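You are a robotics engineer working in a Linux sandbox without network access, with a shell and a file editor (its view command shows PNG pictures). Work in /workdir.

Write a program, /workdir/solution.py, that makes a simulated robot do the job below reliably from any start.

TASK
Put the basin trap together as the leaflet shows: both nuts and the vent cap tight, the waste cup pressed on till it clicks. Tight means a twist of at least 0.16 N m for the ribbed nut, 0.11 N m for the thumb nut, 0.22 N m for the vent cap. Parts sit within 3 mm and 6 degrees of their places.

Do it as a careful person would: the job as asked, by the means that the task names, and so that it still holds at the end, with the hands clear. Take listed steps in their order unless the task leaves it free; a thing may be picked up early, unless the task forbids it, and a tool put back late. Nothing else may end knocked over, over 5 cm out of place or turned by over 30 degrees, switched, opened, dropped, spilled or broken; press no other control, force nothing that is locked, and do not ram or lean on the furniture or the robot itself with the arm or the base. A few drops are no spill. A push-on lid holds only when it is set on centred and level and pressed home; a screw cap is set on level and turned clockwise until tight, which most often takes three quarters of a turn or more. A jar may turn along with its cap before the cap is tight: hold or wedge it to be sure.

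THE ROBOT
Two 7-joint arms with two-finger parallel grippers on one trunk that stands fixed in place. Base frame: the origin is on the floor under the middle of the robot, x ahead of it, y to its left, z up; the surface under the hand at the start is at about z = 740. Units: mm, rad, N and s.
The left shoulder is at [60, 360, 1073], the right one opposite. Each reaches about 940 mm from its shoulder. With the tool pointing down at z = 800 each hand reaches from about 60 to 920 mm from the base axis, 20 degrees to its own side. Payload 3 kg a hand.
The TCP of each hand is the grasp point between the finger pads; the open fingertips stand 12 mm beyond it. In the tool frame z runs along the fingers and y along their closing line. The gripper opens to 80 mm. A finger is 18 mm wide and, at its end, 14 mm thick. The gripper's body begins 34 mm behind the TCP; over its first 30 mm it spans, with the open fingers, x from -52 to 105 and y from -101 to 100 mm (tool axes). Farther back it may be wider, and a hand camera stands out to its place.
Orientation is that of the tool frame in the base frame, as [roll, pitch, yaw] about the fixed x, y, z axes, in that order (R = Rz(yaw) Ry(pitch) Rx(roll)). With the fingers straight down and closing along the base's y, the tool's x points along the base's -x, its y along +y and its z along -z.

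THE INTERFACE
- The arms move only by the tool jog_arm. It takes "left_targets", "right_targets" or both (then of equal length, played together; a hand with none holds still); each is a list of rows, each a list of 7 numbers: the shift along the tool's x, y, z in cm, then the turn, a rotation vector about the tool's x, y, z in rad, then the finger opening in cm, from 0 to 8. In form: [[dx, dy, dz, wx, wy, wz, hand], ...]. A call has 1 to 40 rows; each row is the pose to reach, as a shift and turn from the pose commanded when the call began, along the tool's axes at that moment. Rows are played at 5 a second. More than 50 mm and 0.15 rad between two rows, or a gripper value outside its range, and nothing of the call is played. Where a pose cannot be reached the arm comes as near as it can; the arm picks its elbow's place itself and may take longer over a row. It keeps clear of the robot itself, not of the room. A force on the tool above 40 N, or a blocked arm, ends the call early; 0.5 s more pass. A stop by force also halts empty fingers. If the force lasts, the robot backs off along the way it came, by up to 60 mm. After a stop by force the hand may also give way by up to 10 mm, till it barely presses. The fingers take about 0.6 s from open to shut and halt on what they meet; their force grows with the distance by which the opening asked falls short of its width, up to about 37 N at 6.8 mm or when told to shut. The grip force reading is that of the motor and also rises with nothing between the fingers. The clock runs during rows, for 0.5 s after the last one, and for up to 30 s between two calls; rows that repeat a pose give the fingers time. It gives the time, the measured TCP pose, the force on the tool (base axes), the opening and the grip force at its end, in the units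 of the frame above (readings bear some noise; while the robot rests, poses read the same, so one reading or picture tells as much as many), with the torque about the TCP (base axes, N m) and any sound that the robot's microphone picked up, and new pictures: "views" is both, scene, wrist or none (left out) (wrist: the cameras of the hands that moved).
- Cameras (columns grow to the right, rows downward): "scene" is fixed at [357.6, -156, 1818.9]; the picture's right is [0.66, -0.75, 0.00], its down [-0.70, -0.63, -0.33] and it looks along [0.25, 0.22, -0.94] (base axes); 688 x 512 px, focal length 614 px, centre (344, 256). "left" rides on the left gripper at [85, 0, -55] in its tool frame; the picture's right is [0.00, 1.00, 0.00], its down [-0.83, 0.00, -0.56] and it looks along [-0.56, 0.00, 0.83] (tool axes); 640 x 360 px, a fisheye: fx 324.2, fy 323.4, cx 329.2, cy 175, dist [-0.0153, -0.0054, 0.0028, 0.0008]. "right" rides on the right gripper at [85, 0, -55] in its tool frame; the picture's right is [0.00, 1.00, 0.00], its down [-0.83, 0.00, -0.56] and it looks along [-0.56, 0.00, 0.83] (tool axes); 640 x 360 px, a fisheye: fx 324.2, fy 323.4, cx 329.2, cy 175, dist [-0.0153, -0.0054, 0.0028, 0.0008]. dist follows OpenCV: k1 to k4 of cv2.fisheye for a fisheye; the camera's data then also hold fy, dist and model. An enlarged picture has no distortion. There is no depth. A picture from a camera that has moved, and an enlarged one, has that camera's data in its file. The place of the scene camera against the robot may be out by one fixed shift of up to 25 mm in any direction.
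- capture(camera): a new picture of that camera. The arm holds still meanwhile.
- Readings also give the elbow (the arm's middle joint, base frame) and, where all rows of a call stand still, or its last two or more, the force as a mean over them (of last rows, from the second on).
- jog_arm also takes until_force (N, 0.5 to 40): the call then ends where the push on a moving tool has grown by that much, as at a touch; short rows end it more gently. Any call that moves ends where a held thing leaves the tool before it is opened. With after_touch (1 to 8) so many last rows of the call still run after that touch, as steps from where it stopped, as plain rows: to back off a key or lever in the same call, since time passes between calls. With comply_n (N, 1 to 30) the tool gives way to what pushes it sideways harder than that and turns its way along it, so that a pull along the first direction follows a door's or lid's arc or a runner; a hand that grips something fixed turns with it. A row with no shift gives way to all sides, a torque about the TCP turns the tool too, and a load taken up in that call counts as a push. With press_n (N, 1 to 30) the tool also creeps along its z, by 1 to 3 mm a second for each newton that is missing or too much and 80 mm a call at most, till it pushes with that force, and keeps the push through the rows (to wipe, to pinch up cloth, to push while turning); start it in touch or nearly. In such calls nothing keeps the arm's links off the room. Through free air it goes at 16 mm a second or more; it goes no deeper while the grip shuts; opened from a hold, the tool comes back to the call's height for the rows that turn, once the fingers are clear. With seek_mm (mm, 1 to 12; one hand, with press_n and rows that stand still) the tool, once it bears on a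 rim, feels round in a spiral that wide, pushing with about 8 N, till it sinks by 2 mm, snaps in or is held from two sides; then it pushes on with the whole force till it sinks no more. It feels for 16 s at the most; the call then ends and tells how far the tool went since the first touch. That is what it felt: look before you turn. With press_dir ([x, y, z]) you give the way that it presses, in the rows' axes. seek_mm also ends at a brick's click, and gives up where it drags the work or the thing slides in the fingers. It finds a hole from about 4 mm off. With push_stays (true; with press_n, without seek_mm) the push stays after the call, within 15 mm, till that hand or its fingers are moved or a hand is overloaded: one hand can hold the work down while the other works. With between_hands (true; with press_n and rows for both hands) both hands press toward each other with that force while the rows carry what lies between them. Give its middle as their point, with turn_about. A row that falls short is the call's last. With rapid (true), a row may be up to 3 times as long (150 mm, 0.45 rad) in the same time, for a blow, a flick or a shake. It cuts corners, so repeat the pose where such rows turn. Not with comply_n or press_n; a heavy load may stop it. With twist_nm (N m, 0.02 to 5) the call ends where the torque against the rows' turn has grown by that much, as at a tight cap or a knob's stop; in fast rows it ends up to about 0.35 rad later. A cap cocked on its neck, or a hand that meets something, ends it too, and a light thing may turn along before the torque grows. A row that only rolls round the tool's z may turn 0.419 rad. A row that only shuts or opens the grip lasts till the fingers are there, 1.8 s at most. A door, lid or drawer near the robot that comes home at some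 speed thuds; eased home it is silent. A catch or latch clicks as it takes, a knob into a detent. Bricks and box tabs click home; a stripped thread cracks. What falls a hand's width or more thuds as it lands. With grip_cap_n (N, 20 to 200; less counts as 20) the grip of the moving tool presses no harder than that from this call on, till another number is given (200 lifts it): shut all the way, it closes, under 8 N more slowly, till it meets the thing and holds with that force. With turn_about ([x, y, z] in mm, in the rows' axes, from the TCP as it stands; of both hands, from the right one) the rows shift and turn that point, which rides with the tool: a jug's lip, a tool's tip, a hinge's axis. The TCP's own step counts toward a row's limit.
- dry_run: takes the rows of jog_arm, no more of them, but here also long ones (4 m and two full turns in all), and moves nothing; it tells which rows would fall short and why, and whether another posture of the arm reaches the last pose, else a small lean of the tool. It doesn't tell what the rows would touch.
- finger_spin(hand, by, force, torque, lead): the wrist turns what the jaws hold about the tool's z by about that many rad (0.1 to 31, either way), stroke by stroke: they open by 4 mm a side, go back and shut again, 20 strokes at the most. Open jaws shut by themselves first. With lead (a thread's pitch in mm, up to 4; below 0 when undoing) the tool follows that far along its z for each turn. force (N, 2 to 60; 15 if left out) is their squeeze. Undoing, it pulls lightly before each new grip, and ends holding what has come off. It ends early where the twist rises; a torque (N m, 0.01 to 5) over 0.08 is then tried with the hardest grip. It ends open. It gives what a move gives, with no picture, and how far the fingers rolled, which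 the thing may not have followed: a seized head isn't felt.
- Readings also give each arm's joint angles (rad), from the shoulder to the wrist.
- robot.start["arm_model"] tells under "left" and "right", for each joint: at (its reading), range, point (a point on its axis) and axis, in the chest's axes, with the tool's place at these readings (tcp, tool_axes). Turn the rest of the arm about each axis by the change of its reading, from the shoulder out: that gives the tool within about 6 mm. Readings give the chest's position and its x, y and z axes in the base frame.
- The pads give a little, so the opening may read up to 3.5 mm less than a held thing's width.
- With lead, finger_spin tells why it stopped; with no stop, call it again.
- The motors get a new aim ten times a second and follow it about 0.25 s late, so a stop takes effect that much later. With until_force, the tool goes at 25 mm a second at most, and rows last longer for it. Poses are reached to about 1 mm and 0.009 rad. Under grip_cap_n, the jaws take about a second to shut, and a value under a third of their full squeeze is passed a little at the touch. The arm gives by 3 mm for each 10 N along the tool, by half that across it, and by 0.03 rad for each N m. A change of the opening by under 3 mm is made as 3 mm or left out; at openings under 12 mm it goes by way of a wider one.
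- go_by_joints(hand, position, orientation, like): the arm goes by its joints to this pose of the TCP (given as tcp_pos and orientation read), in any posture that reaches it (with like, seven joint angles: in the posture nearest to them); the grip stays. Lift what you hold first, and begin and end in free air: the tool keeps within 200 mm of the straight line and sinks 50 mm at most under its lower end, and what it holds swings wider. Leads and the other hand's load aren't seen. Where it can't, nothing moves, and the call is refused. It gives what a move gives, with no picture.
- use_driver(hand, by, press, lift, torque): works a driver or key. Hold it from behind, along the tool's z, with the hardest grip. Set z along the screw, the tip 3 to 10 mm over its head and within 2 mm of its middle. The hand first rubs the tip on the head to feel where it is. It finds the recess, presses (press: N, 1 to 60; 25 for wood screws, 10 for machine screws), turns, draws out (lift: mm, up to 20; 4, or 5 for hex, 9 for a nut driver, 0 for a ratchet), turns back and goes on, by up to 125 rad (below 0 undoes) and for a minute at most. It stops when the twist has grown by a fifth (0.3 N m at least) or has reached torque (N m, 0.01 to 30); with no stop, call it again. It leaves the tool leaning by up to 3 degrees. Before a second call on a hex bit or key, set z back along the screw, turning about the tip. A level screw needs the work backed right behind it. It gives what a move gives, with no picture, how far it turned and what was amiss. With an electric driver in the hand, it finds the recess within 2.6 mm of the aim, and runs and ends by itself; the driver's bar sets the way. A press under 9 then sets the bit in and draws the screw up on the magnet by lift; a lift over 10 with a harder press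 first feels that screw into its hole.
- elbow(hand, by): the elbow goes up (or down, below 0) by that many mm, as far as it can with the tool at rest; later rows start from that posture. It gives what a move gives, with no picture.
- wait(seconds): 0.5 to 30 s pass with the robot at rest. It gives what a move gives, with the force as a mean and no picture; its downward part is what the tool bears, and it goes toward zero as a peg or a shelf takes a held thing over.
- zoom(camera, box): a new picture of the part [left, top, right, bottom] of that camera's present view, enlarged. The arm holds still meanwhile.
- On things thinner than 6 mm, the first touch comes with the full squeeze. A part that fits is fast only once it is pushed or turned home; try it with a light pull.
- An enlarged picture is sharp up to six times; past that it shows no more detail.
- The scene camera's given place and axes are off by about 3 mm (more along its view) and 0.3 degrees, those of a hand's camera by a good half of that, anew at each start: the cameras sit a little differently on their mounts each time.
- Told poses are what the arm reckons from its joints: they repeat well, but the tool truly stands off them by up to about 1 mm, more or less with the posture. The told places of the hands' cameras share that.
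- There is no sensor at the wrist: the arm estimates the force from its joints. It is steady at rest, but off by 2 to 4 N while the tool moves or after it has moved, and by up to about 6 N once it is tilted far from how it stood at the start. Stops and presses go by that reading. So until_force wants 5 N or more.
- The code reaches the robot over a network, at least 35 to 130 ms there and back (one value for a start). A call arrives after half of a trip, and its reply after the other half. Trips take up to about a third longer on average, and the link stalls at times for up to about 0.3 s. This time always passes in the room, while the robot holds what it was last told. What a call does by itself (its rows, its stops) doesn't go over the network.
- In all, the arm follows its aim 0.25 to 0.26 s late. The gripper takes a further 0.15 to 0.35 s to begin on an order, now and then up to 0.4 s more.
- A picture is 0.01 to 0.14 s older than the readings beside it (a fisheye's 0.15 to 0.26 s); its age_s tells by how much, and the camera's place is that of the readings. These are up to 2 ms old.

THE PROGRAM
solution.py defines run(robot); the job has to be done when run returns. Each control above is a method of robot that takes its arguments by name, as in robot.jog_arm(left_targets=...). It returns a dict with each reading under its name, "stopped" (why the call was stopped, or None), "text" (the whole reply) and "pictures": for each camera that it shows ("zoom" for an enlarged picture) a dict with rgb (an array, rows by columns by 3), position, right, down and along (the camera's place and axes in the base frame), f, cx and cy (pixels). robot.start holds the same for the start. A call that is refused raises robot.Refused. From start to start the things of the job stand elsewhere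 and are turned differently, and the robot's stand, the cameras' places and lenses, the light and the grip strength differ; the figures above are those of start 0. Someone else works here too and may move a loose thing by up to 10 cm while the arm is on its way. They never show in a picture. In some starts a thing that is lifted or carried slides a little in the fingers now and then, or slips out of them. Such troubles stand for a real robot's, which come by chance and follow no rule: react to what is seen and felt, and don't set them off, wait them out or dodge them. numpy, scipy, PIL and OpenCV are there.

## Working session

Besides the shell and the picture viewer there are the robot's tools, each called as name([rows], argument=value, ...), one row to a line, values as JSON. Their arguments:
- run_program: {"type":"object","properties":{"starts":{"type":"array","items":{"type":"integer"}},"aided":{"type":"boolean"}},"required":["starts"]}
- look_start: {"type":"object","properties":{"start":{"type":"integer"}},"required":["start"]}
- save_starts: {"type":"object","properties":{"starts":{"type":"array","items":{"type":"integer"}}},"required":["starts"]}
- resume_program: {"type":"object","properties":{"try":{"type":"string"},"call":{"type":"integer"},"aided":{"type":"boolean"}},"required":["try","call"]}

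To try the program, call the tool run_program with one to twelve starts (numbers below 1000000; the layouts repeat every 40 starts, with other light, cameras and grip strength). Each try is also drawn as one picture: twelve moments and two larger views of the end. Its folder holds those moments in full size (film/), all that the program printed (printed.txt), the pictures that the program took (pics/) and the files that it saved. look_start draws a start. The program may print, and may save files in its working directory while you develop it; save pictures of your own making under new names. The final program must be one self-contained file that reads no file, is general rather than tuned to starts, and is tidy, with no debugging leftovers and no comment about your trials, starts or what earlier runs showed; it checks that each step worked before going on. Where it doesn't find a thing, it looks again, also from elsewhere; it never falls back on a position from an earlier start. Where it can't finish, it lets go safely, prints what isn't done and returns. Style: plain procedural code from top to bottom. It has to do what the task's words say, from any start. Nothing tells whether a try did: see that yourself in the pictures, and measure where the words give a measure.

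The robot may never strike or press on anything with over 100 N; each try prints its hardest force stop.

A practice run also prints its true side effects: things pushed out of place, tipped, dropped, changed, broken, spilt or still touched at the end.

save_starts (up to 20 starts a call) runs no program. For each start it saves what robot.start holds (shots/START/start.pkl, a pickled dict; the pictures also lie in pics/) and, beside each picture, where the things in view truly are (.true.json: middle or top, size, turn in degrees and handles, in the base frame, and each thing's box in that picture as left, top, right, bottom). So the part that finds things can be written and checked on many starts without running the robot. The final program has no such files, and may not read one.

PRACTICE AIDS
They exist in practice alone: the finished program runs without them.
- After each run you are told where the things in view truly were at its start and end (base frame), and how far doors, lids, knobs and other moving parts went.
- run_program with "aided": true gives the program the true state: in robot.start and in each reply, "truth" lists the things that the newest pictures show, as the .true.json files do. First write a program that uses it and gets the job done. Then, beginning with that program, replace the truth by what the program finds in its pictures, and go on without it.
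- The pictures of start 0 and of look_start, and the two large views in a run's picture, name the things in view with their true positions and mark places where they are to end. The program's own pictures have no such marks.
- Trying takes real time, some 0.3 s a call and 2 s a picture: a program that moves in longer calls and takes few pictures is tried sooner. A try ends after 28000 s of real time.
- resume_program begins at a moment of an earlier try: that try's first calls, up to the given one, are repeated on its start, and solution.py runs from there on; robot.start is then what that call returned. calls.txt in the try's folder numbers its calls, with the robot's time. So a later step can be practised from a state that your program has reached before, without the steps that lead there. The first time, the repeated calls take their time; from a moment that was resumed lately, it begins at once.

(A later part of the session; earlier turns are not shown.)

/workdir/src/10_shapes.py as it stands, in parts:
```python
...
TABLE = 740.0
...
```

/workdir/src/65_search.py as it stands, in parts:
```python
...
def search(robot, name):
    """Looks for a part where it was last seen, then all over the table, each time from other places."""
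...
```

```bash
cd /workdir
cat > dev/t_var.py <<'EOF'
import glob,re,sys
for d in sorted(sum((glob.glob('runs/%s_*'%a) for a in sys.argv[1:]),[])):
    L=open(d+'/log.txt').read().split('\n')
    print('####',d)
    var=None; first=True; cur=None; light=''
    for l in L:
        m=re.search(r'VARIANT (\w+)',l)
        if m: var=m[1]; first=True; light=''; continue
        m=re.search(r'LIGHT (.*)',l)
        if m: light='light '+m[1]
        m=re.match(r'\[(\d+) t\d+\] PEEK (\w+) (\w+) (.*)',l)
        if m:
            s=re.sub(r'\.0|[\[\](),]','',m[4])
            if m[3]=='held': cur=[m[1],var,'1st' if first else 'again',light,'held',s]
            elif cur: cur+=['|',m[3],s]
            continue
        if cur and 'FIT' in l and 'in_place washer' in l and 'end' not in cur:
            t=re.search(r'true (.*)',l); cur+=['|','end',re.sub(r'\.0|[\[\](),]','',t[1]) if t else None]
        if cur and re.search(r'-> (True|False)',l):
            print('  ',*cur,l.split('-> ')[1]); cur=None; first=False
        if 'TROUBLE in mount' in l and 'to be seen' not in l or 'left the tool' in l: print('        ',l[:100])
EOF
python3 dev/t_var.py 046
```

```text
#### runs/046_start204
   90 J 1st  held 690 16 922 3 w 5.1 | open 690 15 869 0 w 9.9 | wiggled 690 15 869 0 w 9.9 | end 690 15 869 tilt 0 True
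         [143 t294] !! TROUBLE in mount the blue washer is not where it should be
   171 G 1st  held 689 15 922 2 w 5.1 | open 690 14 869 0 w 8.3 | wiggled 690 14 869 0 w 8.1 | end 690 15 869 tilt 0 True
   239 H 1st  held 690 15 922 4 w 5.3 | open 690 16 869 0 w 8.5 | wiggled 690 15 869 0 w 8.3 | end 690 15 869 tilt 0 True
   330 I 1st light 11 5.1 held 689 14 922 3 w 5.1 | open 690 16 869 0 w 18.2 | end 690 16 869 tilt 0 True
   394 J 1st  held 691 15 922 3 w 5.3 | open 691 14 869 0 w 9.2 | wiggled 691 15 869 0 w 9.2 | end 690 14 869 tilt 0 True
         [447 t812] !! TROUBLE in mount the blue washer is not where it should be
   474 G 1st  held 690 16 922 2 w 5.1 | open 690 15 869 0 w 10.1 | wiggled 690 15 869 0 w 10.1 | end 690 15 869 tilt 0 True
   541 H 1st  held 689 16 922 4 w 5.1 | open 690 17 869 0 w 9 | wiggled 690 16 869 0 w 9 | end 689 16 869 tilt 0 True
   612 I 1st light 2 5.5 held 690 17 922 3 w 5.8 | open 689 16 869 0 w 17.7 | end 689 16 869 tilt 0 True
   676 J 1st  held 691 16 923 1 w 5.1 | open 692 16 918 21 w 8.3 | wiggled 691 16 917 19 w 8.3 | end 691 15 917 tilt 19 False
         [684 t1187] !! TROUBLE in mount the blue washer is not where it should be
   704 J again  held 689 15 921 3 w 5.1 | open 690 16 869 0 w 9.9 | wiggled 691 14 869 0 w 9.9 | end 691 14 869 tilt 0 True
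   771 G 1st  held 689 16 923 1 w 5.1 | open 689 16 869 0 w 8.3 | wiggled 689 16 869 0 w 8.3 | end 689 16 869 tilt 0 True
   838 H 1st  held 690 16 921 4 w 5.1 | open 690 14 869 0 w 8.1 | wiggled 690 15 869 0 w 8.1 | end 690 15 869 tilt 0 True
   929 I 1st light 11 4.8 held 690 16 922 2 w 5.1 | open 689 16 869 0 w 17.9 | end 689 16 869 tilt 0 True
   993 J 1st  held 690 16 922 2 w 5.1 | open 689 15 869 0 w 8.3 | wiggled 690 15 869 0 w 8.1 | end 690 15 869 tilt 0 True
   1060 G 1st  held 689 15 922 2 w 5.3 | open 691 15 869 0 w 10.1 | wiggled 691 15 869 0 w 8.1 | end 691 15 869 tilt 0 True
#### runs/046_start206
   85 G 1st  held 640 65 922 1 w 5.2 | open 640 65 869 0 w 8.6 | wiggled 640 65 869 0 w 8.6 | end 639 65 869 tilt 0 True
         [101 t225] unmount<persist  l [639.6  65.3 969.7] w 0.0 F [-0.6 -1.9 -0.7]  ['stopped in row 4 (left
   167 H 1st  held 639 64 922 3 w 5.2 | open 639 65 869 0 w 10.1 | wiggled 639 65 869 0 w 10.1 | end 641 64 869 tilt 0 True
         [226 t489] !! TROUBLE in mount the blue washer is not where it should be
#### runs/046_start208
   88 H 1st  held 690 16 922 4 w 5.1 | open 689 15 869 0 w 8.1 | wiggled 689 15 869 0 w 8.1 | end 690 15 869 tilt 0 True
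   164 I 1st light 3 5.8 held 688 16 922 2 w 5.8 | open 690 17 869 0 w 17.7 | end 690 17 869 tilt 0 True
   232 J 1st  held 688 17 922 2 w 5.1 | open 688 16 918 16 w 8.3 | wiggled 688 16 918 17 w 8.3 | end 692 15 917 tilt 19 False
         [240 t472] !! TROUBLE in mount the blue washer is not where it should be
   263 J again  held 691 15 922 3 w 5.3 | open 690 15 869 0 w 8.3 | wiggled 690 15 869 0 w 8.3 | end 690 15 869 tilt 0 True
   334 G 1st  held 689 15 922 2 w 5.3 | open 690 15 869 0 w 8.5 | wiggled 690 15 869 0 w 8.5 | end 690 15 869 tilt 0 True
   405 H 1st  held 689 16 922 4 w 5.3 | open 689 16 893 15 w 8.5 | wiggled 690 16 893 15 w 8.5 | end 691 16 893 tilt 14 False
         [413 t799] !! TROUBLE in mount the blue washer is not where it should be
   513 I 1st light 11 5.3 held 690 14 922 3 w 5.3 | open 689 15 869 0 w 18.4 | end 689 15 869 tilt 0 True
   581 J 1st  held 689 16 922 3 w 5.1 | open 689 15 869 0 w 8.3 | wiggled 689 15 869 0 w 8.3 | end 691 15 869 tilt 0 True
   652 G 1st  held 689 15 922 2 w 5.3 | open 691 16 869 0 w 10.1 | wiggled 691 16 869 0 w 10.1 | end 691 16 869 tilt 0 True
   723 H 1st  held 690 16 921 4 w 5.1 | open 690 15 869 0 w 8.1 | wiggled 690 15 869 0 w 8.1 | end 690 15 869 tilt 0 True
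   819 I 1st light 11 5.3 held 689 16 922 3 w 5.3 | open 690 16 869 0 w 18.2 | end 690 16 869 tilt 0 True
   887 J 1st  held 689 16 922 1 w 5.3 | open 690 16 914 11 w 8.5 | wiggled 690 16 869 0 w 8.5 | end 690 16 869 tilt 0 True
   958 G 1st  held 689 16 922 2 w 5.3 | open 691 15 869 0 w 8.5 | wiggled 691 15 869 0 w 8.5 | end 691 15 869 tilt 0 True
   1029 H 1st  held 690 15 922 4 w 5.3 | open 689 15 869 0 w 8.5 | wiggled 689 15 869 0 w 8.5 | end 690 15 869 tilt 0 True
         [1085 t2062] !! TROUBLE in mount the blue washer is not where it should be
   1139 I 1st light 11 4.8 held 690 15 922 3 w 5.1 | open 691 16 869 0 w 18.2 | end 691 16 869 tilt 0 True
   1207 J 1st  held 689 16 922 2 w 5.3 | open 689 16 874 15 w 8.5 | wiggled 689 16 874 15 w 8.5 | end 690 14 869 tilt 0 True
   1278 G 1st  held 689 15 922 2 w 5.1 | open 691 16 869 0 w 8.3 | wiggled 691 16 869 0 w 8.3 | end 691 16 869 tilt 0 True
#### runs/046_start211
   87 H 1st  held 589 115 921 4 w 5 | open 590 115 869 0 w 7.9 | wiggled 590 115 869 0 w 8 | end 590 115 869 tilt 0 True
         [143 t294] !! TROUBLE in mount the blue washer is not where it should be
   177 I 1st light 3 5.8 held 590 115 922 2 w 5.9 | open 590 114 869 0 w 17.9 | end 590 114 869 tilt 0 True
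   243 J 1st  held 590 114 923 1 w 5.2 | open 590 114 869 0 w 8.3 | wiggled 590 114 869 0 w 8.3 | end 590 114 869 tilt 0 True
   313 G 1st  held 590 113 922 1 w 5.2 | open 590 114 869 0 w 8.4 | wiggled 590 114 869 0 w 8.4 | end 590 114 869 tilt 0 True
   386 H 1st  held 589 115 922 4 w 5.2 | open 590 115 869 0 w 8.4 | wiggled 590 115 869 0 w 8.4 | end 590 115 869 tilt 0 True
   458 I 1st light 1 5.9 held 591 115 922 3 w 5.9 | open 591 114 869 0 w 17.9 | end 591 114 869 tilt 0 True
   530 J 1st  held 590 115 923 2 w 5.4 | open 590 115 921 5 w 8.8 | wiggled 590 116 869 0 w 8.8 | end 590 116 869 tilt 0 True
   599 G 1st  held 590 114 922 2 w 5.2 | open 591 116 869 0 w 8.5 | wiggled 591 115 869 0 w 8.4 | end 590 115 869 tilt 0 True
         [643 t1211] !! TROUBLE in mount the inlet pipe is not where it should be
#### runs/046_start212
   88 H 1st  held 640 16 922 4 w 5.4 | open 641 15 869 0 w 8.4 | wiggled 641 15 869 0 w 8.4 | end 640 15 869 tilt 0 True
   164 I 1st light 3 5.9 held 639 16 923 0 w 5.9 | open 640 15 915 10 w 18.1 | end 640 15 915 tilt 10 False
         [169 t344] !! TROUBLE in mount the blue washer is not where it should be
   245 J 1st  held 640 16 922 2 w 5.1 | open 641 17 869 0 w 8.4 | wiggled 641 16 869 0 w 8.4 | end 640 16 869 tilt 0 True
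   317 G 1st  held 639 15 922 2 w 5.1 | open 639 15 869 0 w 8.4 | wiggled 639 16 869 0 w 8.4 | end 640 15 869 tilt 0 True
   388 H 1st  held 640 16 922 4 w 5.1 | open 641 16 869 0 w 8.4 | wiggled 641 16 869 0 w 8.4 | end 641 15 869 tilt 0 True
#### runs/046_start214
   89 H 1st  held 641 16 922 3 w 4.8 | open 640 15 922 3 w 7.6 | wiggled 640 16 922 3 w 7.6 | end 639 15 869 tilt 0 True
   196 I 1st light 11 5.2 held 640 16 922 2 w 5.2 | open 641 16 869 0 w 18.4 | end 641 16 869 tilt 0 True
   278 J 1st  held 639 15 922 2 w 5 | open 641 16 869 0 w 8 | wiggled 641 16 869 0 w 8 | end 640 16 869 tilt 0 True
         [295 t604] unmount<persist  l [639.   15.  965.8] w 0.0 F [-0.6  0.2 -0.4]  ['stopped in row 4 (left
         [348 t711] travel<put_down  l [573.3 -27.1 927. ] w 0.0 F [ 1.4 -1.2  0. ]  ['heard: thud, thud', 's
         [348 t711] !! TROUBLE in mount the blue washer slipped out of the fingers
   380 G 1st  held 641 15 922 1 w 5.2 | open 641 17 869 0 w 8.4 | wiggled 641 16 869 0 w 8.4 | end 640 16 869 tilt 0 True
         [421 t865] take<fetch  l [479.4 -40.6 838.6] w 0.0 F [ 1.1  0.7 -0.7]  ['stopped in row 4 (left hand
         [421 t865] !! TROUBLE in mount the inlet pipe slipped out of the fingers
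   482 H 1st  held 641 16 922 4 w 5 | open 639 15 869 0 w 8 | wiggled 640 15 869 0 w 8 | end 640 15 869 tilt 0 True
   602 I 1st light 11 5.2 held 641 15 922 2 w 5.2 | open 640 14 869 0 w 18.2 | end 640 14 869 tilt 0 True
   683 J 1st  held 640 15 922 2 w 5 | open 641 15 869 0 w 8.4 | wiggled 641 15 869 0 w 8.4 | end 641 15 869 tilt 0 True
         [743 t1511] !! TROUBLE in mount the blue washer is not where it should be
   788 G 1st  held 639 16 922 2 w 5 | open 640 15 869 0 w 8.2 | wiggled 640 15 869 0 w 8.2 | end 642 15 869 tilt 0 True
   872 H 1st  held 640 16 922 4 w 5 | open 641 16 869 0 w 8.2 | wiggled 641 16 869 0 w 8.2 | end 641 16 869 tilt 0 True
         [951 t1957] !! TROUBLE in mount the blue washer is not where it should be
         [981 t2049] !! TROUBLE in mount the blue washer is not where it should be
   1056 I 1st light 11 5.2 held 639 14 922 3 w 5.2 | open 642 16 869 0 w 18.2 | end 642 16 869 tilt 0 True
         [1071 t2248] travel<put_down  l [634.8  14.1 968.4] w 0.0 F [ 1.8  0.1 -0.2]  ['stopped in row 1 (le
   1147 J 1st  held 640 16 922 2 w 5 | open 640 16 869 0 w 8 | wiggled 640 16 869 0 w 8 | end 641 15 869 tilt 0 True
   1231 G 1st  held 640 15 922 2 w 5 | open 640 16 869 0 w 8.2 | wiggled 640 16 869 0 w 8.2 | end 641 15 869 tilt 0 True
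   1315 H 1st  held 638 15 922 4 w 5 | open 639 15 918 10 w 8.4 | wiggled 639 15 869 0 w 8.2 | end 642 15 869 tilt 0 True
   1407 I 1st light 2 5.8 held 640 15 922 2 w 6 | open 640 16 869 0 w 17.8 | end 640 16 869 tilt 0 True
   1488 J 1st  held 639 14 922 2 w 5.2 | open 640 14 869 0 w 8.4 | wiggled 640 15 869 0 w 8.4 | end 641 15 869 tilt 0 True
         [1504 t3119] take<unmount  l [638.9  14.6 933.5] w 0.0 F [ 1.9 -0.4 -2.7] {'until_force': 15} ['stop
         [1528 t3162] travel<put_down  l [753.6  29.8 846.7] w 0.0 F [-0.6 -0.3 -0.2]  ['stopped in row 15 (l
   1590 G 1st  held 639 16 922 179 w 5 | open None w 8 | wiggled None w 8 | end 640 15 869 tilt 180 True
#### runs/046_start215
   87 G 1st  held 689 116 923 2 w 5.2 | open 691 115 869 0 w 8.5 | wiggled 691 115 869 0 w 8.5 | end 691 115 869 tilt 0 True
   154 H 1st  held 690 116 923 1 w 5.2 | open 689 116 869 0 w 8.6 | wiggled 690 116 869 0 w 8.6 | end 690 116 869 tilt 0 True
   223 I 1st light 1 5.9 held 690 116 922 2 w 5.9 | open 689 116 869 0 w 17.8 | end 689 116 869 tilt 0 True
   287 J 1st  held 690 116 923 0 w 5.2 | open 691 115 869 0 w 8.5 | wiggled 691 115 869 0 w 8.5 | end 690 115 869 tilt 0 True
   354 G 1st  held 690 116 922 2 w 5.2 | open 690 115 875 14 w 8.5 | wiggled 690 115 875 14 w 8.5 | end 690 115 869 tilt 0 True
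   421 H 1st  held 691 116 921 4 w 5 | open 690 115 869 0 w 10.1 | wiggled 690 115 869 0 w 10.1 | end 690 115 869 tilt 0 True
         [462 t794] !! TROUBLE in mount the inlet pipe is not where it should be
         [478 t826] !! TROUBLE in mount the inlet pipe is not where it should be
         [518 t909] !! TROUBLE in mount the blue washer is not where it should be
         [534 t954] !! TROUBLE in mount the blue washer is not where it should be
         [549 t997] !! TROUBLE in mount the blue washer is not where it should be
         [564 t1041] !! TROUBLE in mount the blue washer is not where it should be
         [579 t1084] !! TROUBLE in mount the blue washer is not where it should be
#### runs/046_start216
         [77 t184] take<fetch  l [707.2 245.7 770.2] w 5.7 F [1.  0.  0.2]  ['stopped in row 5 (left hand): t
   88 I 1st light 0 5.7 held 589 116 922 2 w 5.7 | open 589 115 869 0 w 17.8 | end 589 115 869 tilt 0 True
         [140 t302] !! TROUBLE in mount the blue washer is not where it should be
   165 J 1st  held 590 115 922 3 w 5.3 | open 590 114 869 0 w 8.7 | wiggled 590 114 869 0 w 8.7 | end 590 114 869 tilt 0 True
   234 G 1st  held 590 116 923 0 w 5.3 | open 590 115 869 0 w 8.5 | wiggled 590 115 869 0 w 8.5 | end 590 115 869 tilt 0 True
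   303 H 1st  held 590 116 922 3 w 5.2 | open 593 116 882 11 w 8.3 | wiggled 593 116 882 12 w 8.3 | end 588 114 869 tilt 0 True
   397 I 1st light 11 5.3 held 589 116 922 2 w 5.3 | open 589 114 869 0 w 18.3 | end 589 114 869 tilt 0 True
   463 J 1st  held 590 117 922 2 w 5 | open 591 116 869 0 w 8.3 | wiggled 591 116 869 0 w 8.3 | end 591 116 869 tilt 0 True
         [518 t996] !! TROUBLE in mount the blue washer is not where it should be
#### runs/046_start219
   88 G 1st  held 640 166 922 2 w 5.2 | open 640 164 869 0 w 8.8 | wiggled 640 164 869 0 w 8.8 | end 640 164 869 tilt 0 True
   154 H 1st  held 641 165 922 4 w 5.2 | open 639 165 869 0 w 10.4 | wiggled 639 165 869 0 w 8.8 | end 639 165 869 tilt 0 True
         [206 t405] !! TROUBLE in mount the blue washer is not where it should be
#### runs/046_start241
         [61 t154] travel<set_on  l [537.5  78.1 875.5] w 0.0 F [-0.7 -1.7 -0.3]  ['stopped in row 13 (left h
         [61 t154] !! TROUBLE in mount the inlet pipe slipped out of the fingers
         [76 t186] take<fetch  l [519.4 115.3 839.6] w 0.0 F [-2.2 -2.4  1.1]  ['stopped in row 4 (left hand)
         [76 t186] !! TROUBLE in mount the inlet pipe slipped out of the fingers
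   118 G 1st  held 590 -34 922 2 w 5.2 | open 589 -34 869 0 w 10 | wiggled 589 -35 869 0 w 10 | end 589 -34 869 tilt 0 True
   186 H 1st  held 590 -35 922 4 w 5.2 | open 588 -35 869 0 w 8.1 | wiggled 588 -35 869 0 w 8.1 | end 589 -35 869 tilt 0 True
   260 I 1st light 3 5.9 held 590 -33 921 3 w 5.9 | open 590 -35 869 0 w 18.1 | end 590 -35 869 tilt 0 True
   325 J 1st  held 591 -33 923 2 w 5.2 | open 590 -34 869 0 w 8.5 | wiggled 590 -34 869 0 w 8.5 | end 590 -34 869 tilt 0 True
   393 G 1st  held 590 -35 922 1 w 5.2 | open 591 -34 869 0 w 10 | wiggled 591 -34 869 0 w 10 | end 591 -34 869 tilt 0 True
         [446 t788] !! TROUBLE in mount the blue washer is not where it should be
#### runs/046_start242
   96 H 1st  held 539 14 922 3 w 5 | open 539 14 869 0 w 8.2 | wiggled 540 14 869 0 w 8 | end 540 15 869 tilt 0 True
   192 I 1st light 11 5.0 held 540 15 922 2 w 5.2 | open 540 16 869 0 w 18.2 | end 540 16 869 tilt 0 True
   260 J 1st  held 540 15 922 2 w 4.8 | open 540 15 869 0 w 7.6 | wiggled 540 15 869 0 w 7.6 | end 540 15 869 tilt 0 True
   331 G 1st  held 540 15 922 2 w 5 | open 540 15 869 0 w 8.2 | wiggled 540 15 869 0 w 8.2 | end 540 15 869 tilt 0 True
   402 H 1st  held 540 15 922 4 w 5 | open 539 15 869 0 w 10 | wiggled 539 15 869 0 w 8.6 | end 539 15 869 tilt 0 True
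   492 I 1st light 9 5.9 held 539 15 922 2 w 5.9 | open 540 14 869 0 w 17.9 | end 540 14 869 tilt 0 True
   560 J 1st  held 539 16 922 2 w 4.9 | open 540 16 922 2 w 7.7 | wiggled 540 16 869 0 w 9.4 | end 540 16 869 tilt 0 True
   631 G 1st  held 538 16 922 2 w 5 | open 540 15 869 0 w 9.8 | wiggled 540 15 869 0 w 9.8 | end 540 15 869 tilt 0 True
   702 H 1st  held 540 15 921 4 w 5 | open 541 14 869 0 w 8 | wiggled 541 14 869 0 w 8 | end 541 14 869 tilt 0 True
   773 I 1st light 0 5.8 held 539 15 922 3 w 6 | open 540 15 869 0 w 18 | end 540 15 869 tilt 0 True
   841 J 1st  held 539 15 922 2 w 5 | open 540 15 869 0 w 10.1 | wiggled 540 15 869 0 w 10.1 | end 540 15 869 tilt 0 True
   912 G 1st  held 540 15 922 2 w 5 | open 540 15 869 0 w 8.2 | wiggled 540 15 869 0 w 8.2 | end 540 15 869 tilt 0 True
   983 H 1st  held 539 15 921 4 w 5.3 | open 540 15 869 0 w 8.6 | wiggled 540 15 869 0 w 8.6 | end 540 15 869 tilt 0 True
   1078 I 1st light 11 5.2 held 539 15 922 2 w 5.2 | open 540 16 869 0 w 18.2 | end 540 16 869 tilt 0 True
   1146 J 1st  held 538 16 923 2 w 5 | open 539 15 916 13 w 8.2 | wiggled 539 15 916 13 w 8.2 | end 539 15 916 tilt 13 False
         [1154 t2103] !! TROUBLE in mount the blue washer is not where it should be
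         [1224 t2256] travel<set_on  r [443.4 -35.6 885. ] w 0.0 F [ 0.   0.4 -0.6]  ['head pan, tilt: [0.019
         [1224 t2256] !! TROUBLE in mount the blue washer slipped out of the fingers
   1254 G 1st  held 539 15 918 3 w 5 | open 540 15 869 0 w 8.6 | wiggled 540 15 869 0 w 8.6 | end 540 15 869 tilt 0 True
#### runs/046_start245
   88 H 1st  held 590 166 922 4 w 5.1 | open 590 166 869 0 w 8.4 | wiggled 590 166 869 0 w 8.2 | end 590 166 869 tilt 0 True
   157 I 1st light 1 5.8 held 590 166 922 3 w 5.8 | open 590 164 869 0 w 17.8 | end 590 164 869 tilt 0 True
   221 J 1st  held 590 166 922 2 w 5 | open 589 165 869 0 w 8.1 | wiggled 589 165 869 0 w 8.1 | end 589 165 869 tilt 0 True
   288 G 1st  held 590 166 922 1 w 5.2 | open 589 165 869 0 w 8.4 | wiggled 589 165 869 0 w 8.4 | end 589 165 869 tilt 0 True
   355 H 1st  held 590 165 921 4 w 5.2 | open 591 165 869 0 w 8.4 | wiggled 591 165 869 0 w 8.4 | end 590 165 869 tilt 0 True
   426 I 1st light 2 5.8 held 590 166 922 3 w 5.8 | open 590 166 869 0 w 17.8 | end 590 166 869 tilt 0 True
   490 J 1st  held 590 166 923 0 w 5.2 | open 591 164 869 0 w 8.4 | wiggled 590 165 869 0 w 8.4 | end 590 165 869 tilt 0 True
   557 G 1st  held 590 165 922 2 w 5.2 | open 591 165 869 0 w 8.5 | wiggled 591 165 869 0 w 8.5 | end 591 165 869 tilt 0 True
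   624 H 1st  held 590 165 922 2 w 5.1 | open 590 166 869 0 w 8.2 | wiggled 590 165 869 0 w 8.2 | end 590 165 869 tilt 0 True
   695 I 1st light 2 5.9 held 589 166 922 3 w 5.9 | open 589 165 869 0 w 17.9 | end 589 165 869 tilt 0 True
   759 J 1st  held 591 165 923 0 w 5.2 | open 589 164 869 0 w 8.5 | wiggled 589 164 869 0 w 8.5 | end 589 164 869 tilt 0 True
   826 G 1st  held 589 165 921 2 w 5 | open 590 164 869 0 w 8 | wiggled 590 164 869 0 w 8 | end 590 164 869 tilt 0 True
   893 H 1st  held 590 166 921 4 w 5 | open 589 164 869 0 w 8 | wiggled 589 164 869 0 w 8 | end 589 164 869 tilt 0 True
```

```bash
cd /workdir
awk -F'[][ ]' '$2>=495 && $2<=550' runs/046_start215/log.txt | cut -c1-220; grep -l "== bring \(washer\|ring\|gasket\)" runs/03[89]*/log.txt runs/04[23]*/log.txt
```

```text
[496 t858]   FIT 97 check_load pipe [691.61 114.29 904.98] d(tool) [-0.5  0.5  0.7] tilt [-0.  -0.2] up 0 share 0.88 sup 49 col 0.98  true [690.0, 115.0, 948.0] tilt 0
[497 t858]   FIT 98 set_on inlet [690.99 115.27 865.15] d(tool) [ 0.3 -0.1 -0.1] tilt [0.  0.1] up 0 share 0.83 sup 27  
[498 t860] set_on<mount  l [690.  114.9 943.8] w 31.0 F [-1.2  1.6 -1.7]  
[499 t863] set_on<mount  l [690.5 115.4 909.9] w 31.0 F [1.7 3.5 0.6] {'until_force': 6} ['TOUCH']
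[500 t865] let_go<set_on  l [690.6 115.4 909.9] w 43.9 F [1.6 3.5 0.5]  
[501 t867] let_go<set_on  l [689.6 115.3 944.3] w 43.9 F [ 1.2  1.5 -0.8]  
[501 t867] == in_place pipe
[504 t869]   FIT 99 in_place pipe [690.73 115.28 834.11] d(tool) [ 0.4 -0.4  0.4] tilt [ 0.1 -0.5] up 0 share 0.94 sup 57 col 0.98  true [689.0, 116.0, 877.0] tilt 0
[504 t869]   FIT 100 in_place pipe [690.8  115.26 834.11] d(tool) [ 0.3 -0.3  0.4] tilt [ 0.1 -0.5] up 0 share 0.93 sup 56 col 0.98  true [689.0, 116.0, 877.0] tilt 0
[504 t869]   -> True
[504 t869] VARIANT I
[504 t869] == mount washer
[504 t869] == search washer
[511 t881]   -> washer[550, 33, 740]0.65 nut[562, 233, 740]0.76 ring[842, 442, 757]0.82 seat[744, -73, 740]0.70 float[603, 10, 740]0.93 cap[508, 46, 740]0.92 cup[674, 366, 740]0.88 gasket[787, 290, 757]0.69 strainer[816,
[514 t894]   FIT 101 examine washer [548.21  32.   738.86] d(tool) [-1.1  1.7  1.1] tilt [-0.1 -0.1] up 0 share 0.97 sup 78 col 0.94  true [547.0, 32.0, 744.0] tilt 0
[514 t894]   FIT 102 examine washer [548.22  32.   738.86] d(tool) [-1.1  1.7  1.1] tilt [-0.1  0.1] up 0 share 0.97 sup 78 col 0.94  true [547.0, 32.0, 744.0] tilt 0
[514 t894]   -> (array([548.21,  32.  , 740.  ]), array([0., 0., 1.]))
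[518 t909]   FIT 103 aim_at washer [548.24  30.97 739.36] d(tool) [-0.7 -0.8  0.6] tilt [ 0.1 -0. ] up 0 share 0.53 sup -13 col 0.47  true [547.0, 32.0, 744.0] tilt 0
[518 t909] !! TROUBLE in mount the blue washer is not where it should be
[518 t909] == mount washer
[518 t909] == search washer
[525 t925] go_by_joints<park go_by_joints l [ 350.   430.3 1123.2] w 79.6 F [-1.2  1.4 -0.5]  
[527 t930]   -> washer[549, 32, 740]0.57 nut[562, 233, 740]0.78 seat[733, -73, 740]0.47 float[603, 8, 740]0.94 cap[508, 45, 740]0.89 cup[674, 370, 740]0.80 thumb[611, -102, 740]0.93 cover[594, -297, 740]0.89
[529 t939] raise_elbow<travel elbow r [546.8  32.2 793.7] w 79.9 F [-0.1  0.2  0.4] {'by': 200} ['right hand out of reach, approached as far as the arm can: row 1']
[530 t939]   FIT 104 examine washer [547.6   33.03 739.2 ] d(tool) [-1.7 -0.3  0.8] tilt [0.2 0. ] up 0 share 0.96 sup 76 col 0.96  true [547.0, 32.0, 744.0] tilt 0
[530 t939]   FIT 105 examine washer [547.67  33.   739.27] d(tool) [-1.6 -0.3  0.7] tilt [0.1 0.1] up 0 share 0.96 sup 76 col 0.96  true [547.0, 32.0, 744.0] tilt 0
[530 t939]   -> (array([547.6 ,  33.03, 740.  ]), array([0., 0., 1.]))
[534 t954]   FIT 106 aim_at washer [548.21  31.34 739.23] d(tool) [-1.4 -1.1  0.8] tilt [-0.1  0.1] up 0 share 0.49 sup -23 col 0.43  true [547.0, 32.0, 744.0] tilt 0
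[534 t954] !! TROUBLE in mount the blue washer is not where it should be
[534 t954] == mount washer
[534 t954] == search washer
[542 t973]   -> washer[549, 32, 740]0.58 nut[562, 233, 740]0.77 float[603, 8, 740]0.94 cap[508, 45, 740]0.89 cup[674, 369, 740]0.79 thumb[611, -102, 740]0.93 cover[594, -297, 740]0.89
[544 t982] raise_elbow<travel elbow r [547.2  32.6 793.9] w 79.9 F [ 0.4 -0.1 -0.5] {'by': 200} ['right hand out of reach, approached as far as the arm can: row 1']
[545 t982]   FIT 107 examine washer [547.7   32.21 738.83] d(tool) [-1.2  0.4  1.2] tilt [-0.  -0.2] up 0 share 0.95 sup 74 col 0.95  true [547.0, 32.0, 744.0] tilt 0
[545 t982]   FIT 108 examine washer [547.74  32.2  738.87] d(tool) [-1.2  0.4  1.1] tilt [-0.1 -0.1] up 0 share 0.95 sup 75 col 0.95  true [547.0, 32.0, 744.0] tilt 0
[545 t982]   -> (array([547.74,  32.2 , 740.04]), array([-0., -0.,  1.]))
[549 t997]   FIT 109 aim_at washer [548.19  31.22 739.37] d(tool) [-1.  -0.5  0.7] tilt [ 0.2 -0.1] up 0 share 0.56 sup -9 col 0.46  true [547.0, 32.0, 744.0] tilt 0
[549 t997] !! TROUBLE in mount the blue washer is not where it should be
[549 t997] == mount washer
[549 t997] == search washer
runs/042_start133/log.txt
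runs/042_start53/log.txt
runs/043_start178/log.txt
```

View /workdir/runs/046_start215/fit_103_washer.jpg

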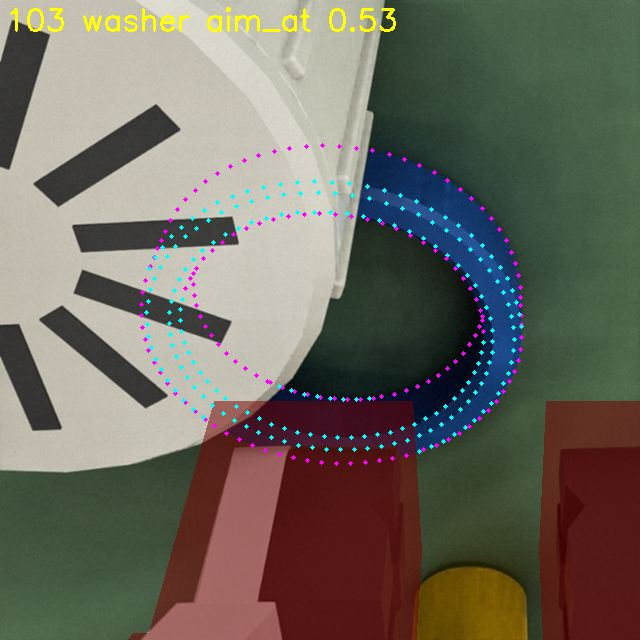

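```bash
cd /workdir; cat src/50_reach.py; sed -n 1,200p src/60_look.py
```

```text
# ---------------------------------------------------------------- reach and clearance

def chain(hand, joints):
    """For rows of joint angles: the points and the directions of the joints' axes, and the tool's place and axes."""
    model = ARMS[hand]['model']
    spin, shift = np.tile(np.eye(3), (len(joints), 1, 1)), np.zeros((len(joints), 3))
    points, directions = [], []
    for k in range(7):
        points.append(spin @ model['point'][k] + shift)
        directions.append(spin @ model['axis'][k])
        spin = turn(directions[k] * (joints[:, k] - model['at'][k])[:, None]) @ spin
        shift = points[k] - spin @ model['point'][k]
    return np.stack(points, 1), np.stack(directions, 1), spin @ model['tcp'] + shift, spin @ model['tool_axes'].T


def solve_joints(hand, ats, axes, joints):
    """Joint angles for tool poses, sought from the given ones, and how far each set stays from the joints' ends."""
    low, high = ARMS[hand]['model']['range'].T
    for damping in np.geomspace(100, 3, 30):
        points, directions, at, frames = chain(hand, joints)
        miss = np.c_[ats - at, 300 * Rotation.from_matrix(axes @ frames.transpose(0, 2, 1)).as_rotvec()]
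        rates = np.concatenate([np.cross(directions, at[:, None] - points), 300 * directions], 2)
        step = rates @ np.linalg.solve(rates.transpose(0, 2, 1) @ rates + damping ** 2 * np.eye(6), miss[..., None])
        joints = np.clip(joints + np.clip(step[..., 0], -0.4, 0.4), low, high)
    leeway = np.minimum(joints - low, high - joints).min(1)
    return joints, np.where(np.linalg.norm(miss, axis=1) < 0.5, leeway, -1)


def box_skin(x, y, z, step):
    """Points on the faces of a box."""
    sides = [np.linspace(a, b, int(np.ceil((b - a) / step)) + 1) for a, b in (x, y, z)]
    grid = np.stack(np.meshgrid(*sides), -1).reshape(-1, 3)
    return grid[((grid == grid.min(0)) | (grid == grid.max(0))).any(1)]


# The gripper's body, its camera and the last two links in the tool frame, and the lower half of a ball.
HAND = np.vstack([*[box_skin((-x, x), (-101, 101), (z, z), 11)
                    for x, z in zip(np.linspace(21, 30, 6), np.linspace(-33, -100, 6))],
                  box_skin((-52, -26), (-17, 17), (-90, -49), 12), box_skin((26, 76), (-14, 14), (-95, -60), 14),
                  [88, 0, -57] + box_skin((-13, 13), (-13, 13), (-13, 13), 9) @ turn([0, 0.59, 0]),
                  box_skin((-33, 33), (44, 92), (-157, -106), 16), box_skin((-12, 12), (-101, -44), (-150, -106), 16),
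                  *[circle(45 if z > -160 else 49, z, 24) for z in range(-106, -300, -24)]])
BALL = np.vstack([circle(np.sin(a), -np.cos(a), int(3 + 22 * np.sin(a))) for a in np.arange(0.1, 1.6, 0.28)])
# The forearm as balls: how far back from the wrist, how far toward the robot's middle, and the radius.
FOREARM = np.array([(0, -5, 58), (0, 40, 56), (0, 80, 56), (50, 85, 46), (95, 80, 40), (140, 70, 40), (190, 50, 46),
                    (240, 20, 58), (290, 0, 62), (340, 0, 64), (390, 0, 70)])
# The angle of the elbow at which the arm is longest.
STRAIGHT = 0.48


def tool_points(opening, holds=None):
    """Points all over the hand, its fingers and what they hold, in the tool frame."""
    gap = opening / 2
    finger = np.vstack([box_skin((-9, 9), (gap, gap + 15), (-12, 12), 5),
                        box_skin((-11, 11), (gap + 5, gap + 28), (-34, -22), 8)])
    load = [hull_points(holds['name'], holds['foot'], holds['axis'])] if holds else []
    return np.vstack([HAND, finger, finger * [1, -1, 1], *load])


def arm_points(hand, joints, tool):
    """Points all over the tool and under the forearm, for rows of joint angles."""
    points, directions, at, axes = chain(hand, joints)
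    sign = np.sign(ARMS[hand]['shoulder'][1])
    middles = points[:, 4:5] + sign * FOREARM[:, :2] @ (directions[:, 4:6] * [[1], [-1]])
    balls = middles[:, :, None] + FOREARM[:, 2, None, None] * BALL
    return np.concatenate([at[:, None] + tool @ axes.transpose(0, 2, 1), balls.reshape(len(joints), -1, 3)], 1)


def within_reach(hand, ats, axes):
    """Places of the tool, drawn in where the arm would be fully stretched, and how many mm it is short of that."""
    model = ARMS[hand]['model']
    shoulder, elbow, wrist = model['point'][[0, 3, 5]]
    offset, pointing = model['tool_axes'] @ (model['tcp'] - wrist), axes[..., 2]
    line = ats - offset[2] * pointing - shoulder
    line -= np.hypot(*offset[:2]) * unit(line - pointing * (line * pointing).sum(-1, keepdims=True))
    spare = np.linalg.norm(elbow - shoulder) + np.linalg.norm(wrist - elbow) - np.linalg.norm(line, axis=-1)
    return ats + unit(line * [1, 1, 0]) * 1.1 * np.minimum(spare - 3, 0)[..., None], spare


def elbow_up(hand, ats, axes):
    """The arm's usual posture for tool poses, and how far it stays from the joints' ends."""
    model = ARMS[hand]['model']
    roll = model['axis'][6] @ model['tool_axes'][2]
    seeds = np.tile([0, 0.5, 0, 1.7, 0, 0.94, 0], (len(ats), 1))
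    seeds[:, 0] = bearing(hand, ats) * model['axis'][0][2]
    seeds[:, 6] = (bearing(hand, ats) - heading(hand, ats, axes)) * roll
    return solve_joints(hand, within_reach(hand, ats, axes)[0], axes, seeds)


def cells_of(points):
    """The rows and columns of the grid that lie under these points."""
    cells = np.clip(np.round((points[..., :2] - GRID[0, 0]) / CELL), 0, np.array(GRID.shape[:2]) - 1).astype(np.int32)
    return cells[..., 0], cells[..., 1]


def heights(parts, skip=()):
    """The height of the fixtures and of these parts at each cell."""
    solids = [placed(name, box_corners(*block)) for name in FIXTURES if name not in skip for block in BLOCKS[name]]
    for name, (foot, axis) in parts.items():
        rims = hull_points(name, foot, axis).reshape(-1, 20, 3)
        solids += [] if name in skip else list(np.concatenate([rims, np.roll(rims, 1, 0)], 1))
    field = np.full(GRID.shape[:2], TABLE, np.float32)
    for points in sorted(solids, key=lambda solid: solid[:, 2].max()):
        cv2.fillConvexPoly(field, cv2.convexHull(np.stack(cells_of(points)[::-1], 1)), float(points[:, 2].max()))
    return field


def widened(field, margin):
    size = 2 * round(margin / CELL) + 1
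    return cv2.dilate(field, cv2.getStructuringElement(cv2.MORPH_ELLIPSE, (size, size)))


def room(points, field, floor):
    """How many mm, up to 21, each set of points keeps from all that stands out of the floor; -1 if it meets something."""
    cells, kept = cells_of(points), np.full(len(points), -1.0)
    for margin in (0, 3, 6, 9, 15, 21):
        tops = widened(field, margin)[cells]
        kept[(points[..., 2] >= np.where(tops > floor + 0.5, tops + min(margin, 9), floor)).all(1)] = margin
    return kept


def ease(hand, ats, axes, tool, field, floor, least_spare=4.0):
    """How well the arm stands at each of these tool poses; below 0 it can't, or it comes too near something."""
    (joints, leeway), spare = elbow_up(hand, ats, axes), within_reach(hand, ats, axes)[1]
    kept = room(arm_points(hand, joints, tool), field, floor)
    twist = np.abs(heading(hand, ats, axes) - easy_yaw(hand, ats))
    merit = 10 + np.sqrt(np.clip(kept, 0, 15)) * 2 + np.sqrt(np.clip(spare, 0, 64)) - 0.4 * twist ** 2
    return np.where((kept >= 3) & (spare > least_spare) & (leeway > 0.03) & (twist < 2.55), merit, -1)


Pose = namedtuple('Pose', 'hand at axes ease')


def easiest(poses):
    """The easiest of these poses; None if the arm can take none of them."""
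    return max((pose for pose in poses if pose.ease >= 0), key=lambda pose: pose.ease, default=None)


def poses_over(hand, at, tool, field, floor, least_spare, aside=0.0):
    """The choices of holding the tool straight down at a place, or so far from it along the tool's y, all round."""
    frames = np.array([tool_axes(easy_yaw(hand, at) + yaw) for yaw in np.linspace(-2.2, 2.2, 23)])
    ats = at + aside * frames[..., 1]
    return [Pose(hand, *choice) for choice in zip(ats, frames, ease(hand, ats, frames, tool, field, floor, least_spare))]


def resting_pose(hand):
    shoulder = ARMS[hand]['shoulder']
    return shoulder + [290, 70 * np.sign(shoulder[1]), 50], tool_axes(0)


def go_by_joints(robot, hand, at, axes, joints):
    """Takes a hand to a pose in the posture nearest to these joint angles. Tells whether the robot found a way."""
    position, orientation = (at - ARMS[hand]['bias']).tolist(), Rotation.from_matrix(axes).as_euler('xyz').tolist()
    try:
        note(robot.go_by_joints(hand=hand, position=position, orientation=orientation, like=joints.tolist()))
    except robot.Refused:
        return False
    return True


def raise_elbow(robot, hand):
    """The elbow drifts sideways as the wrist turns. This brings it back up, where it is clear of the room."""
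    joints = ARMS[hand]['joints']
    shoulder, elbow, wrist = chain(hand, joints[None])[0][0, [0, 3, 5]]
    drift = angle_between(unit(np.cross(wrist - shoulder, elbow - shoulder)), unit(np.cross(wrist - shoulder, UP)))
    if drift > 0.3 and joints[3] > STRAIGHT:
        note(robot.elbow(hand=hand, by=200))


def bend_elbow(robot, hand):
    """An arm that is stretched past straight doesn't find back by itself. This bends it and draws the hand in a little."""
    arm = ARMS[hand]
    if arm['joints'][3] < STRAIGHT:
        at, seed = arm['at'] + 25 * unit(arm['shoulder'] - arm['at']) + UP * 10, arm['joints'].copy()
        seed[3] = 2 * STRAIGHT
        go_by_joints(robot, hand, at, arm['axes'], solve_joints(hand, at[None], arm['axes'][None], seed[None])[0][0])


def park(robot, hand):
    """Takes a hand up and to its own side, with the arm in its usual posture."""
    at, axes = resting_pose(hand)
    joints = elbow_up(hand, at[None], axes[None])[0][0]
    if np.linalg.norm(ARMS[hand]['at'] - at) > 70:
        pass_over(robot, hand, at, axes)
        if np.abs(ARMS[hand]['joints'] - joints).max() > 0.25:
            go_by_joints(robot, hand, at, axes, joints)


def travel(robot, hand, at, axes, opening=None):
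    """Takes a hand to a pose, with the other one out of the way."""
    for other in ARMS:
        if other != hand and 'steadies' not in ARMS[other]:
            park(robot, other)
    pass_over(robot, hand, at, axes, opening)


def pass_over(robot, hand, at, axes, opening=None):
    """Takes a hand to a pose, or as near as it reaches, along a path that rises over whatever stands between.

    A part is carried no higher than need be."""
    arm = ARMS[hand]
    poses = [(arm['at'], arm['axes'])] + poses_between(hand, (arm['at'], arm['axes']), (at, axes), 25)
    ats, frames = (np.array(column) for column in zip(*poses))
    if arm['holds']:
        ats[1:-1, 2] = ats[:, 2].min()
    tool = np.vstack([tool_points(width, arm['holds']) for width in {arm['width'], opening or arm['width']}])
    points = arm_points(hand, elbow_up(hand, ats, frames)[0], tool)
    levels = ats[:, 2] + np.maximum(widened(heights(PARTS), 27)[cells_of(points)] + 15 - points[..., 2], 0).max(1)
    index = np.arange(len(levels))
    levels = (levels - 36 * np.maximum(np.abs(index[:, None] - index) - 1, 0)).max(1)
    ats[:, 2] = np.minimum(np.maximum.accumulate(levels), np.maximum.accumulate(levels[::-1])[::-1])
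    path = list(zip(within_reach(hand, ats, frames)[0], frames))
    at = within_reach(hand, at, axes)[0]
    stopped = ats[0, 2] > arm['at'][2] + 2 and move(robot, hand, *path[0])
    arm['opening'] = arm['opening'] if opening is None else opening
    path = [(arm['at'], arm['axes']), *path[1:]]
    rows = [pose for start, end in zip(path, path[1:]) for pose in poses_between(hand, start, end, 45)] + path[-1:]
    stopped = stopped or follow(robot, hand, rows + poses_between(hand, path[-1], (at, axes), 15) + [(at, axes)] * 3)
    if stopped:
        bend_elbow(robot, hand)
        raise Trouble(f'the {hand} hand did not get through: {stopped}')
    raise_elbow(robot, hand)


# ---------------------------------------------------------------- looking over the table

def look_at(robot, spots):
    """Wide views of these spots of the table, each by the hand on its side."""
    views = []
    for x, y in sorted(spots, key=lambda spot: (spot[1] < 0, spot)):
        hand = 'right' if y < 0 else 'left'
        arm = ARMS[hand]
        offset = np.array([max(x - 50, 340), np.clip(y, -560, 600)]) - arm['shoulder'][:2]
        at = np.r_[arm['shoulder'][:2] + offset * min(1, 700 / np.linalg.norm(offset)), 1100]
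        travel(robot, hand, at, tool_axes(0, np.arctan2(x - at[0] + 60, 450) - 0.59), 80)
        picture = robot.capture(camera=hand)['pictures'][hand]
        arm.setdefault('table tint', table_tint(picture['rgb']))
        picture = dict(picture, position=picture['position'] + arm['axes'] @ arm['lens_shift'] + arm['bias'])
        views.append(as_view(picture, arm['at'], arm['axes'], arm['width']))
    return views


def table_spots(rows, columns):
    """Spots of the table, given from the trap."""
    middle = FIXTURES['trap'][0]
    return [(middle[0] + x, middle[1] + y) for x in rows for y in columns]


def note_parts(views):
    """Brings the places of the loose parts up to date with what these views show. Those that have moved are in doubt."""
    for view in views:
        hide_fixtures(view)
    shown = from_above(views, COLOURS, TABLE) > 0.85
    names = [name for name in STEPS if name not in MOUNTED and (name not in PARTS or shown[cells_of(PARTS[name][0])])]
    found = find_parts(views, names)
    for name in names:
        if name in PARTS and (name not in found or np.linalg.norm(found[name][0] - PARTS[name][0]) > 12):
            LAST_SEEN[name] = (found.get(name) or PARTS[name])[0]
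        if name in found and (name in LAST_SEEN or name not in PARTS):
            PARTS[name] = found[name][:2]


def survey(robot):
    """Finds the trap, the board, the leaflet and the parts."""
    views = []
    for spots in ([(x, y) for x in (550, 770) for y in (-170, 170)],
                  [(x, y) for x in (430, 660, 900) for y in (-330, 0, 330)]):
        views += look_at(robot, spots)
        middle, yaw, fit = find_fixture(views, 'trap', True)
        if fit > 0.35:
            break
    else:
        raise Trouble('the trap is not to be seen')
    FIXTURES['trap'] = middle, yaw
    distance = np.linalg.norm(GRID - middle[:2], axis=-1)
    for rows, columns in (((-90, 130), (-400, 450)), ((-170, 40, 250), (-300, 0, 300, 560))):
        views += look_at(robot, table_spots(rows, columns))
        FIXTURES['trap'] = find_fixture(views, 'trap', distance < 40)[:2]
        FIXTURES['board'] = find_fixture(views, 'board', distance > 150)[:2]
        FIXTURES['leaflet'] = find_fixture(views, 'leaflet', (GRID[..., 0] > middle[0] + 120) & (distance < 550))[:2]
        note_parts(views)
        LAST_SEEN.clear()
        if all(name in PARTS for name in STEPS):
            break
    BARE[:] = from_above(views, ['table'], TABLE) > 0.6
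    for name in STEPS:
        if name not in PARTS:
            LAST_SEEN[name] = middle
    PARTS['inlet'], PARTS['vent'] = ((rim, UP) for rim in placed('trap', [(0, 45, 125), (0, -45, 145)]))


def calibrate(robot, hand):
    """Finds how a hand's camera sits on its mount, by looking at one thing from three sides."""
    arm = ARMS[hand]
    for name in sorted(PARTS, key=lambda name: (name in STEPS, np.linalg.norm(PARTS[name][0] - arm['shoulder']))):
        foot = PARTS[name][0]
        at = foot + UP * (HEIGHT[name] + 55)
        frames = np.array([tool_axes(easy_yaw(hand, at) + yaw) for yaw in (1.7, 0, -1.7)])
        if name in RINGS or ease(hand, np.tile(at, (3, 1)), frames, tool_points(80), heights(PARTS), TABLE).min() < 0:
            continue
        sights = []
        for axes in frames:
            travel(robot, hand, at, axes, 80)
            sights.append((arm['axes'], measure(robot, hand, name, foot, sideways=9, depth=7, above=-10)))
        rows = np.vstack([np.c_[np.eye(2), -axes[:2, :2]] for axes, fit in sights])
        seen = np.array([fit.foot for axes, fit in sights])
        answer = np.linalg.lstsq(rows, seen[:, :2].ravel(), rcond=None)[0]
        if min(fit.share for axes, fit in sights) > 0.7 and np.abs(rows @ answer - seen[:, :2].ravel()).max() < 0.7:
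            arm['lens_shift'] = np.r_[answer[2:], seen[:, 2].mean() - foot[2]]
            return
    raise Trouble(f'the {hand} camera could not be set right')


def viewpoints(name, foot, axis=UP):
    """The easiest pose of each hand over a place from which it sees a part there, the easier one first."""
    at, field = middle_of(name, foot, axis), heights(PARTS)
    at[2] = max(hull_points(name, foot, axis)[:, 2].max() + 45, widened(field, 30)[cells_of(at)] - 15)
    poses = [easiest(poses_over(hand, at, tool_points(80), field, TABLE, -20)) for hand in ARMS]
    return {pose.hand: pose for pose in sorted(filter(None, poses), key=lambda pose: -pose.ease)}


def measure_necks(robot):
    """Measures the necks with each hand that gets over them, and makes the hands agree on where they are."""
    measured = []
    for hand, arm in ARMS.items():
        for neck in sorted(('inlet', 'vent'), key=lambda neck: neck not in measured):
            pose = viewpoints(neck, PARTS[neck][0]).get(hand)
            if not pose or (neck in measured and arm['bias'].any()):
                continue
            travel(robot, hand, pose.at, pose.axes, 80)
            fit = measure(robot, hand, neck, PARTS[neck][0], sideways=9, depth=2)
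            if fit.share < 0.7:
                raise Trouble(f'the {TITLE[neck]} is not where it seemed to be')
            off = (fit.foot - PARTS[neck][0]) * [1, 1, 0]
            if neck in measured:
                arm.update(bias=-off, at=arm['at'] - off, aim=arm['aim'] - off)
            else:
                PARTS[neck] = PARTS[neck][0] + off, UP
                measured.append(neck)
    if len(measured) < 2:
        raise Trouble('the trap is out of reach')
    middle, across = (PARTS['inlet'][0] + PARTS['vent'][0]) / 2, PARTS['inlet'][0] - PARTS['vent'][0]
    FIXTURES['trap'] = np.r_[middle[:2], TABLE], np.arctan2(-across[0], across[1])
```

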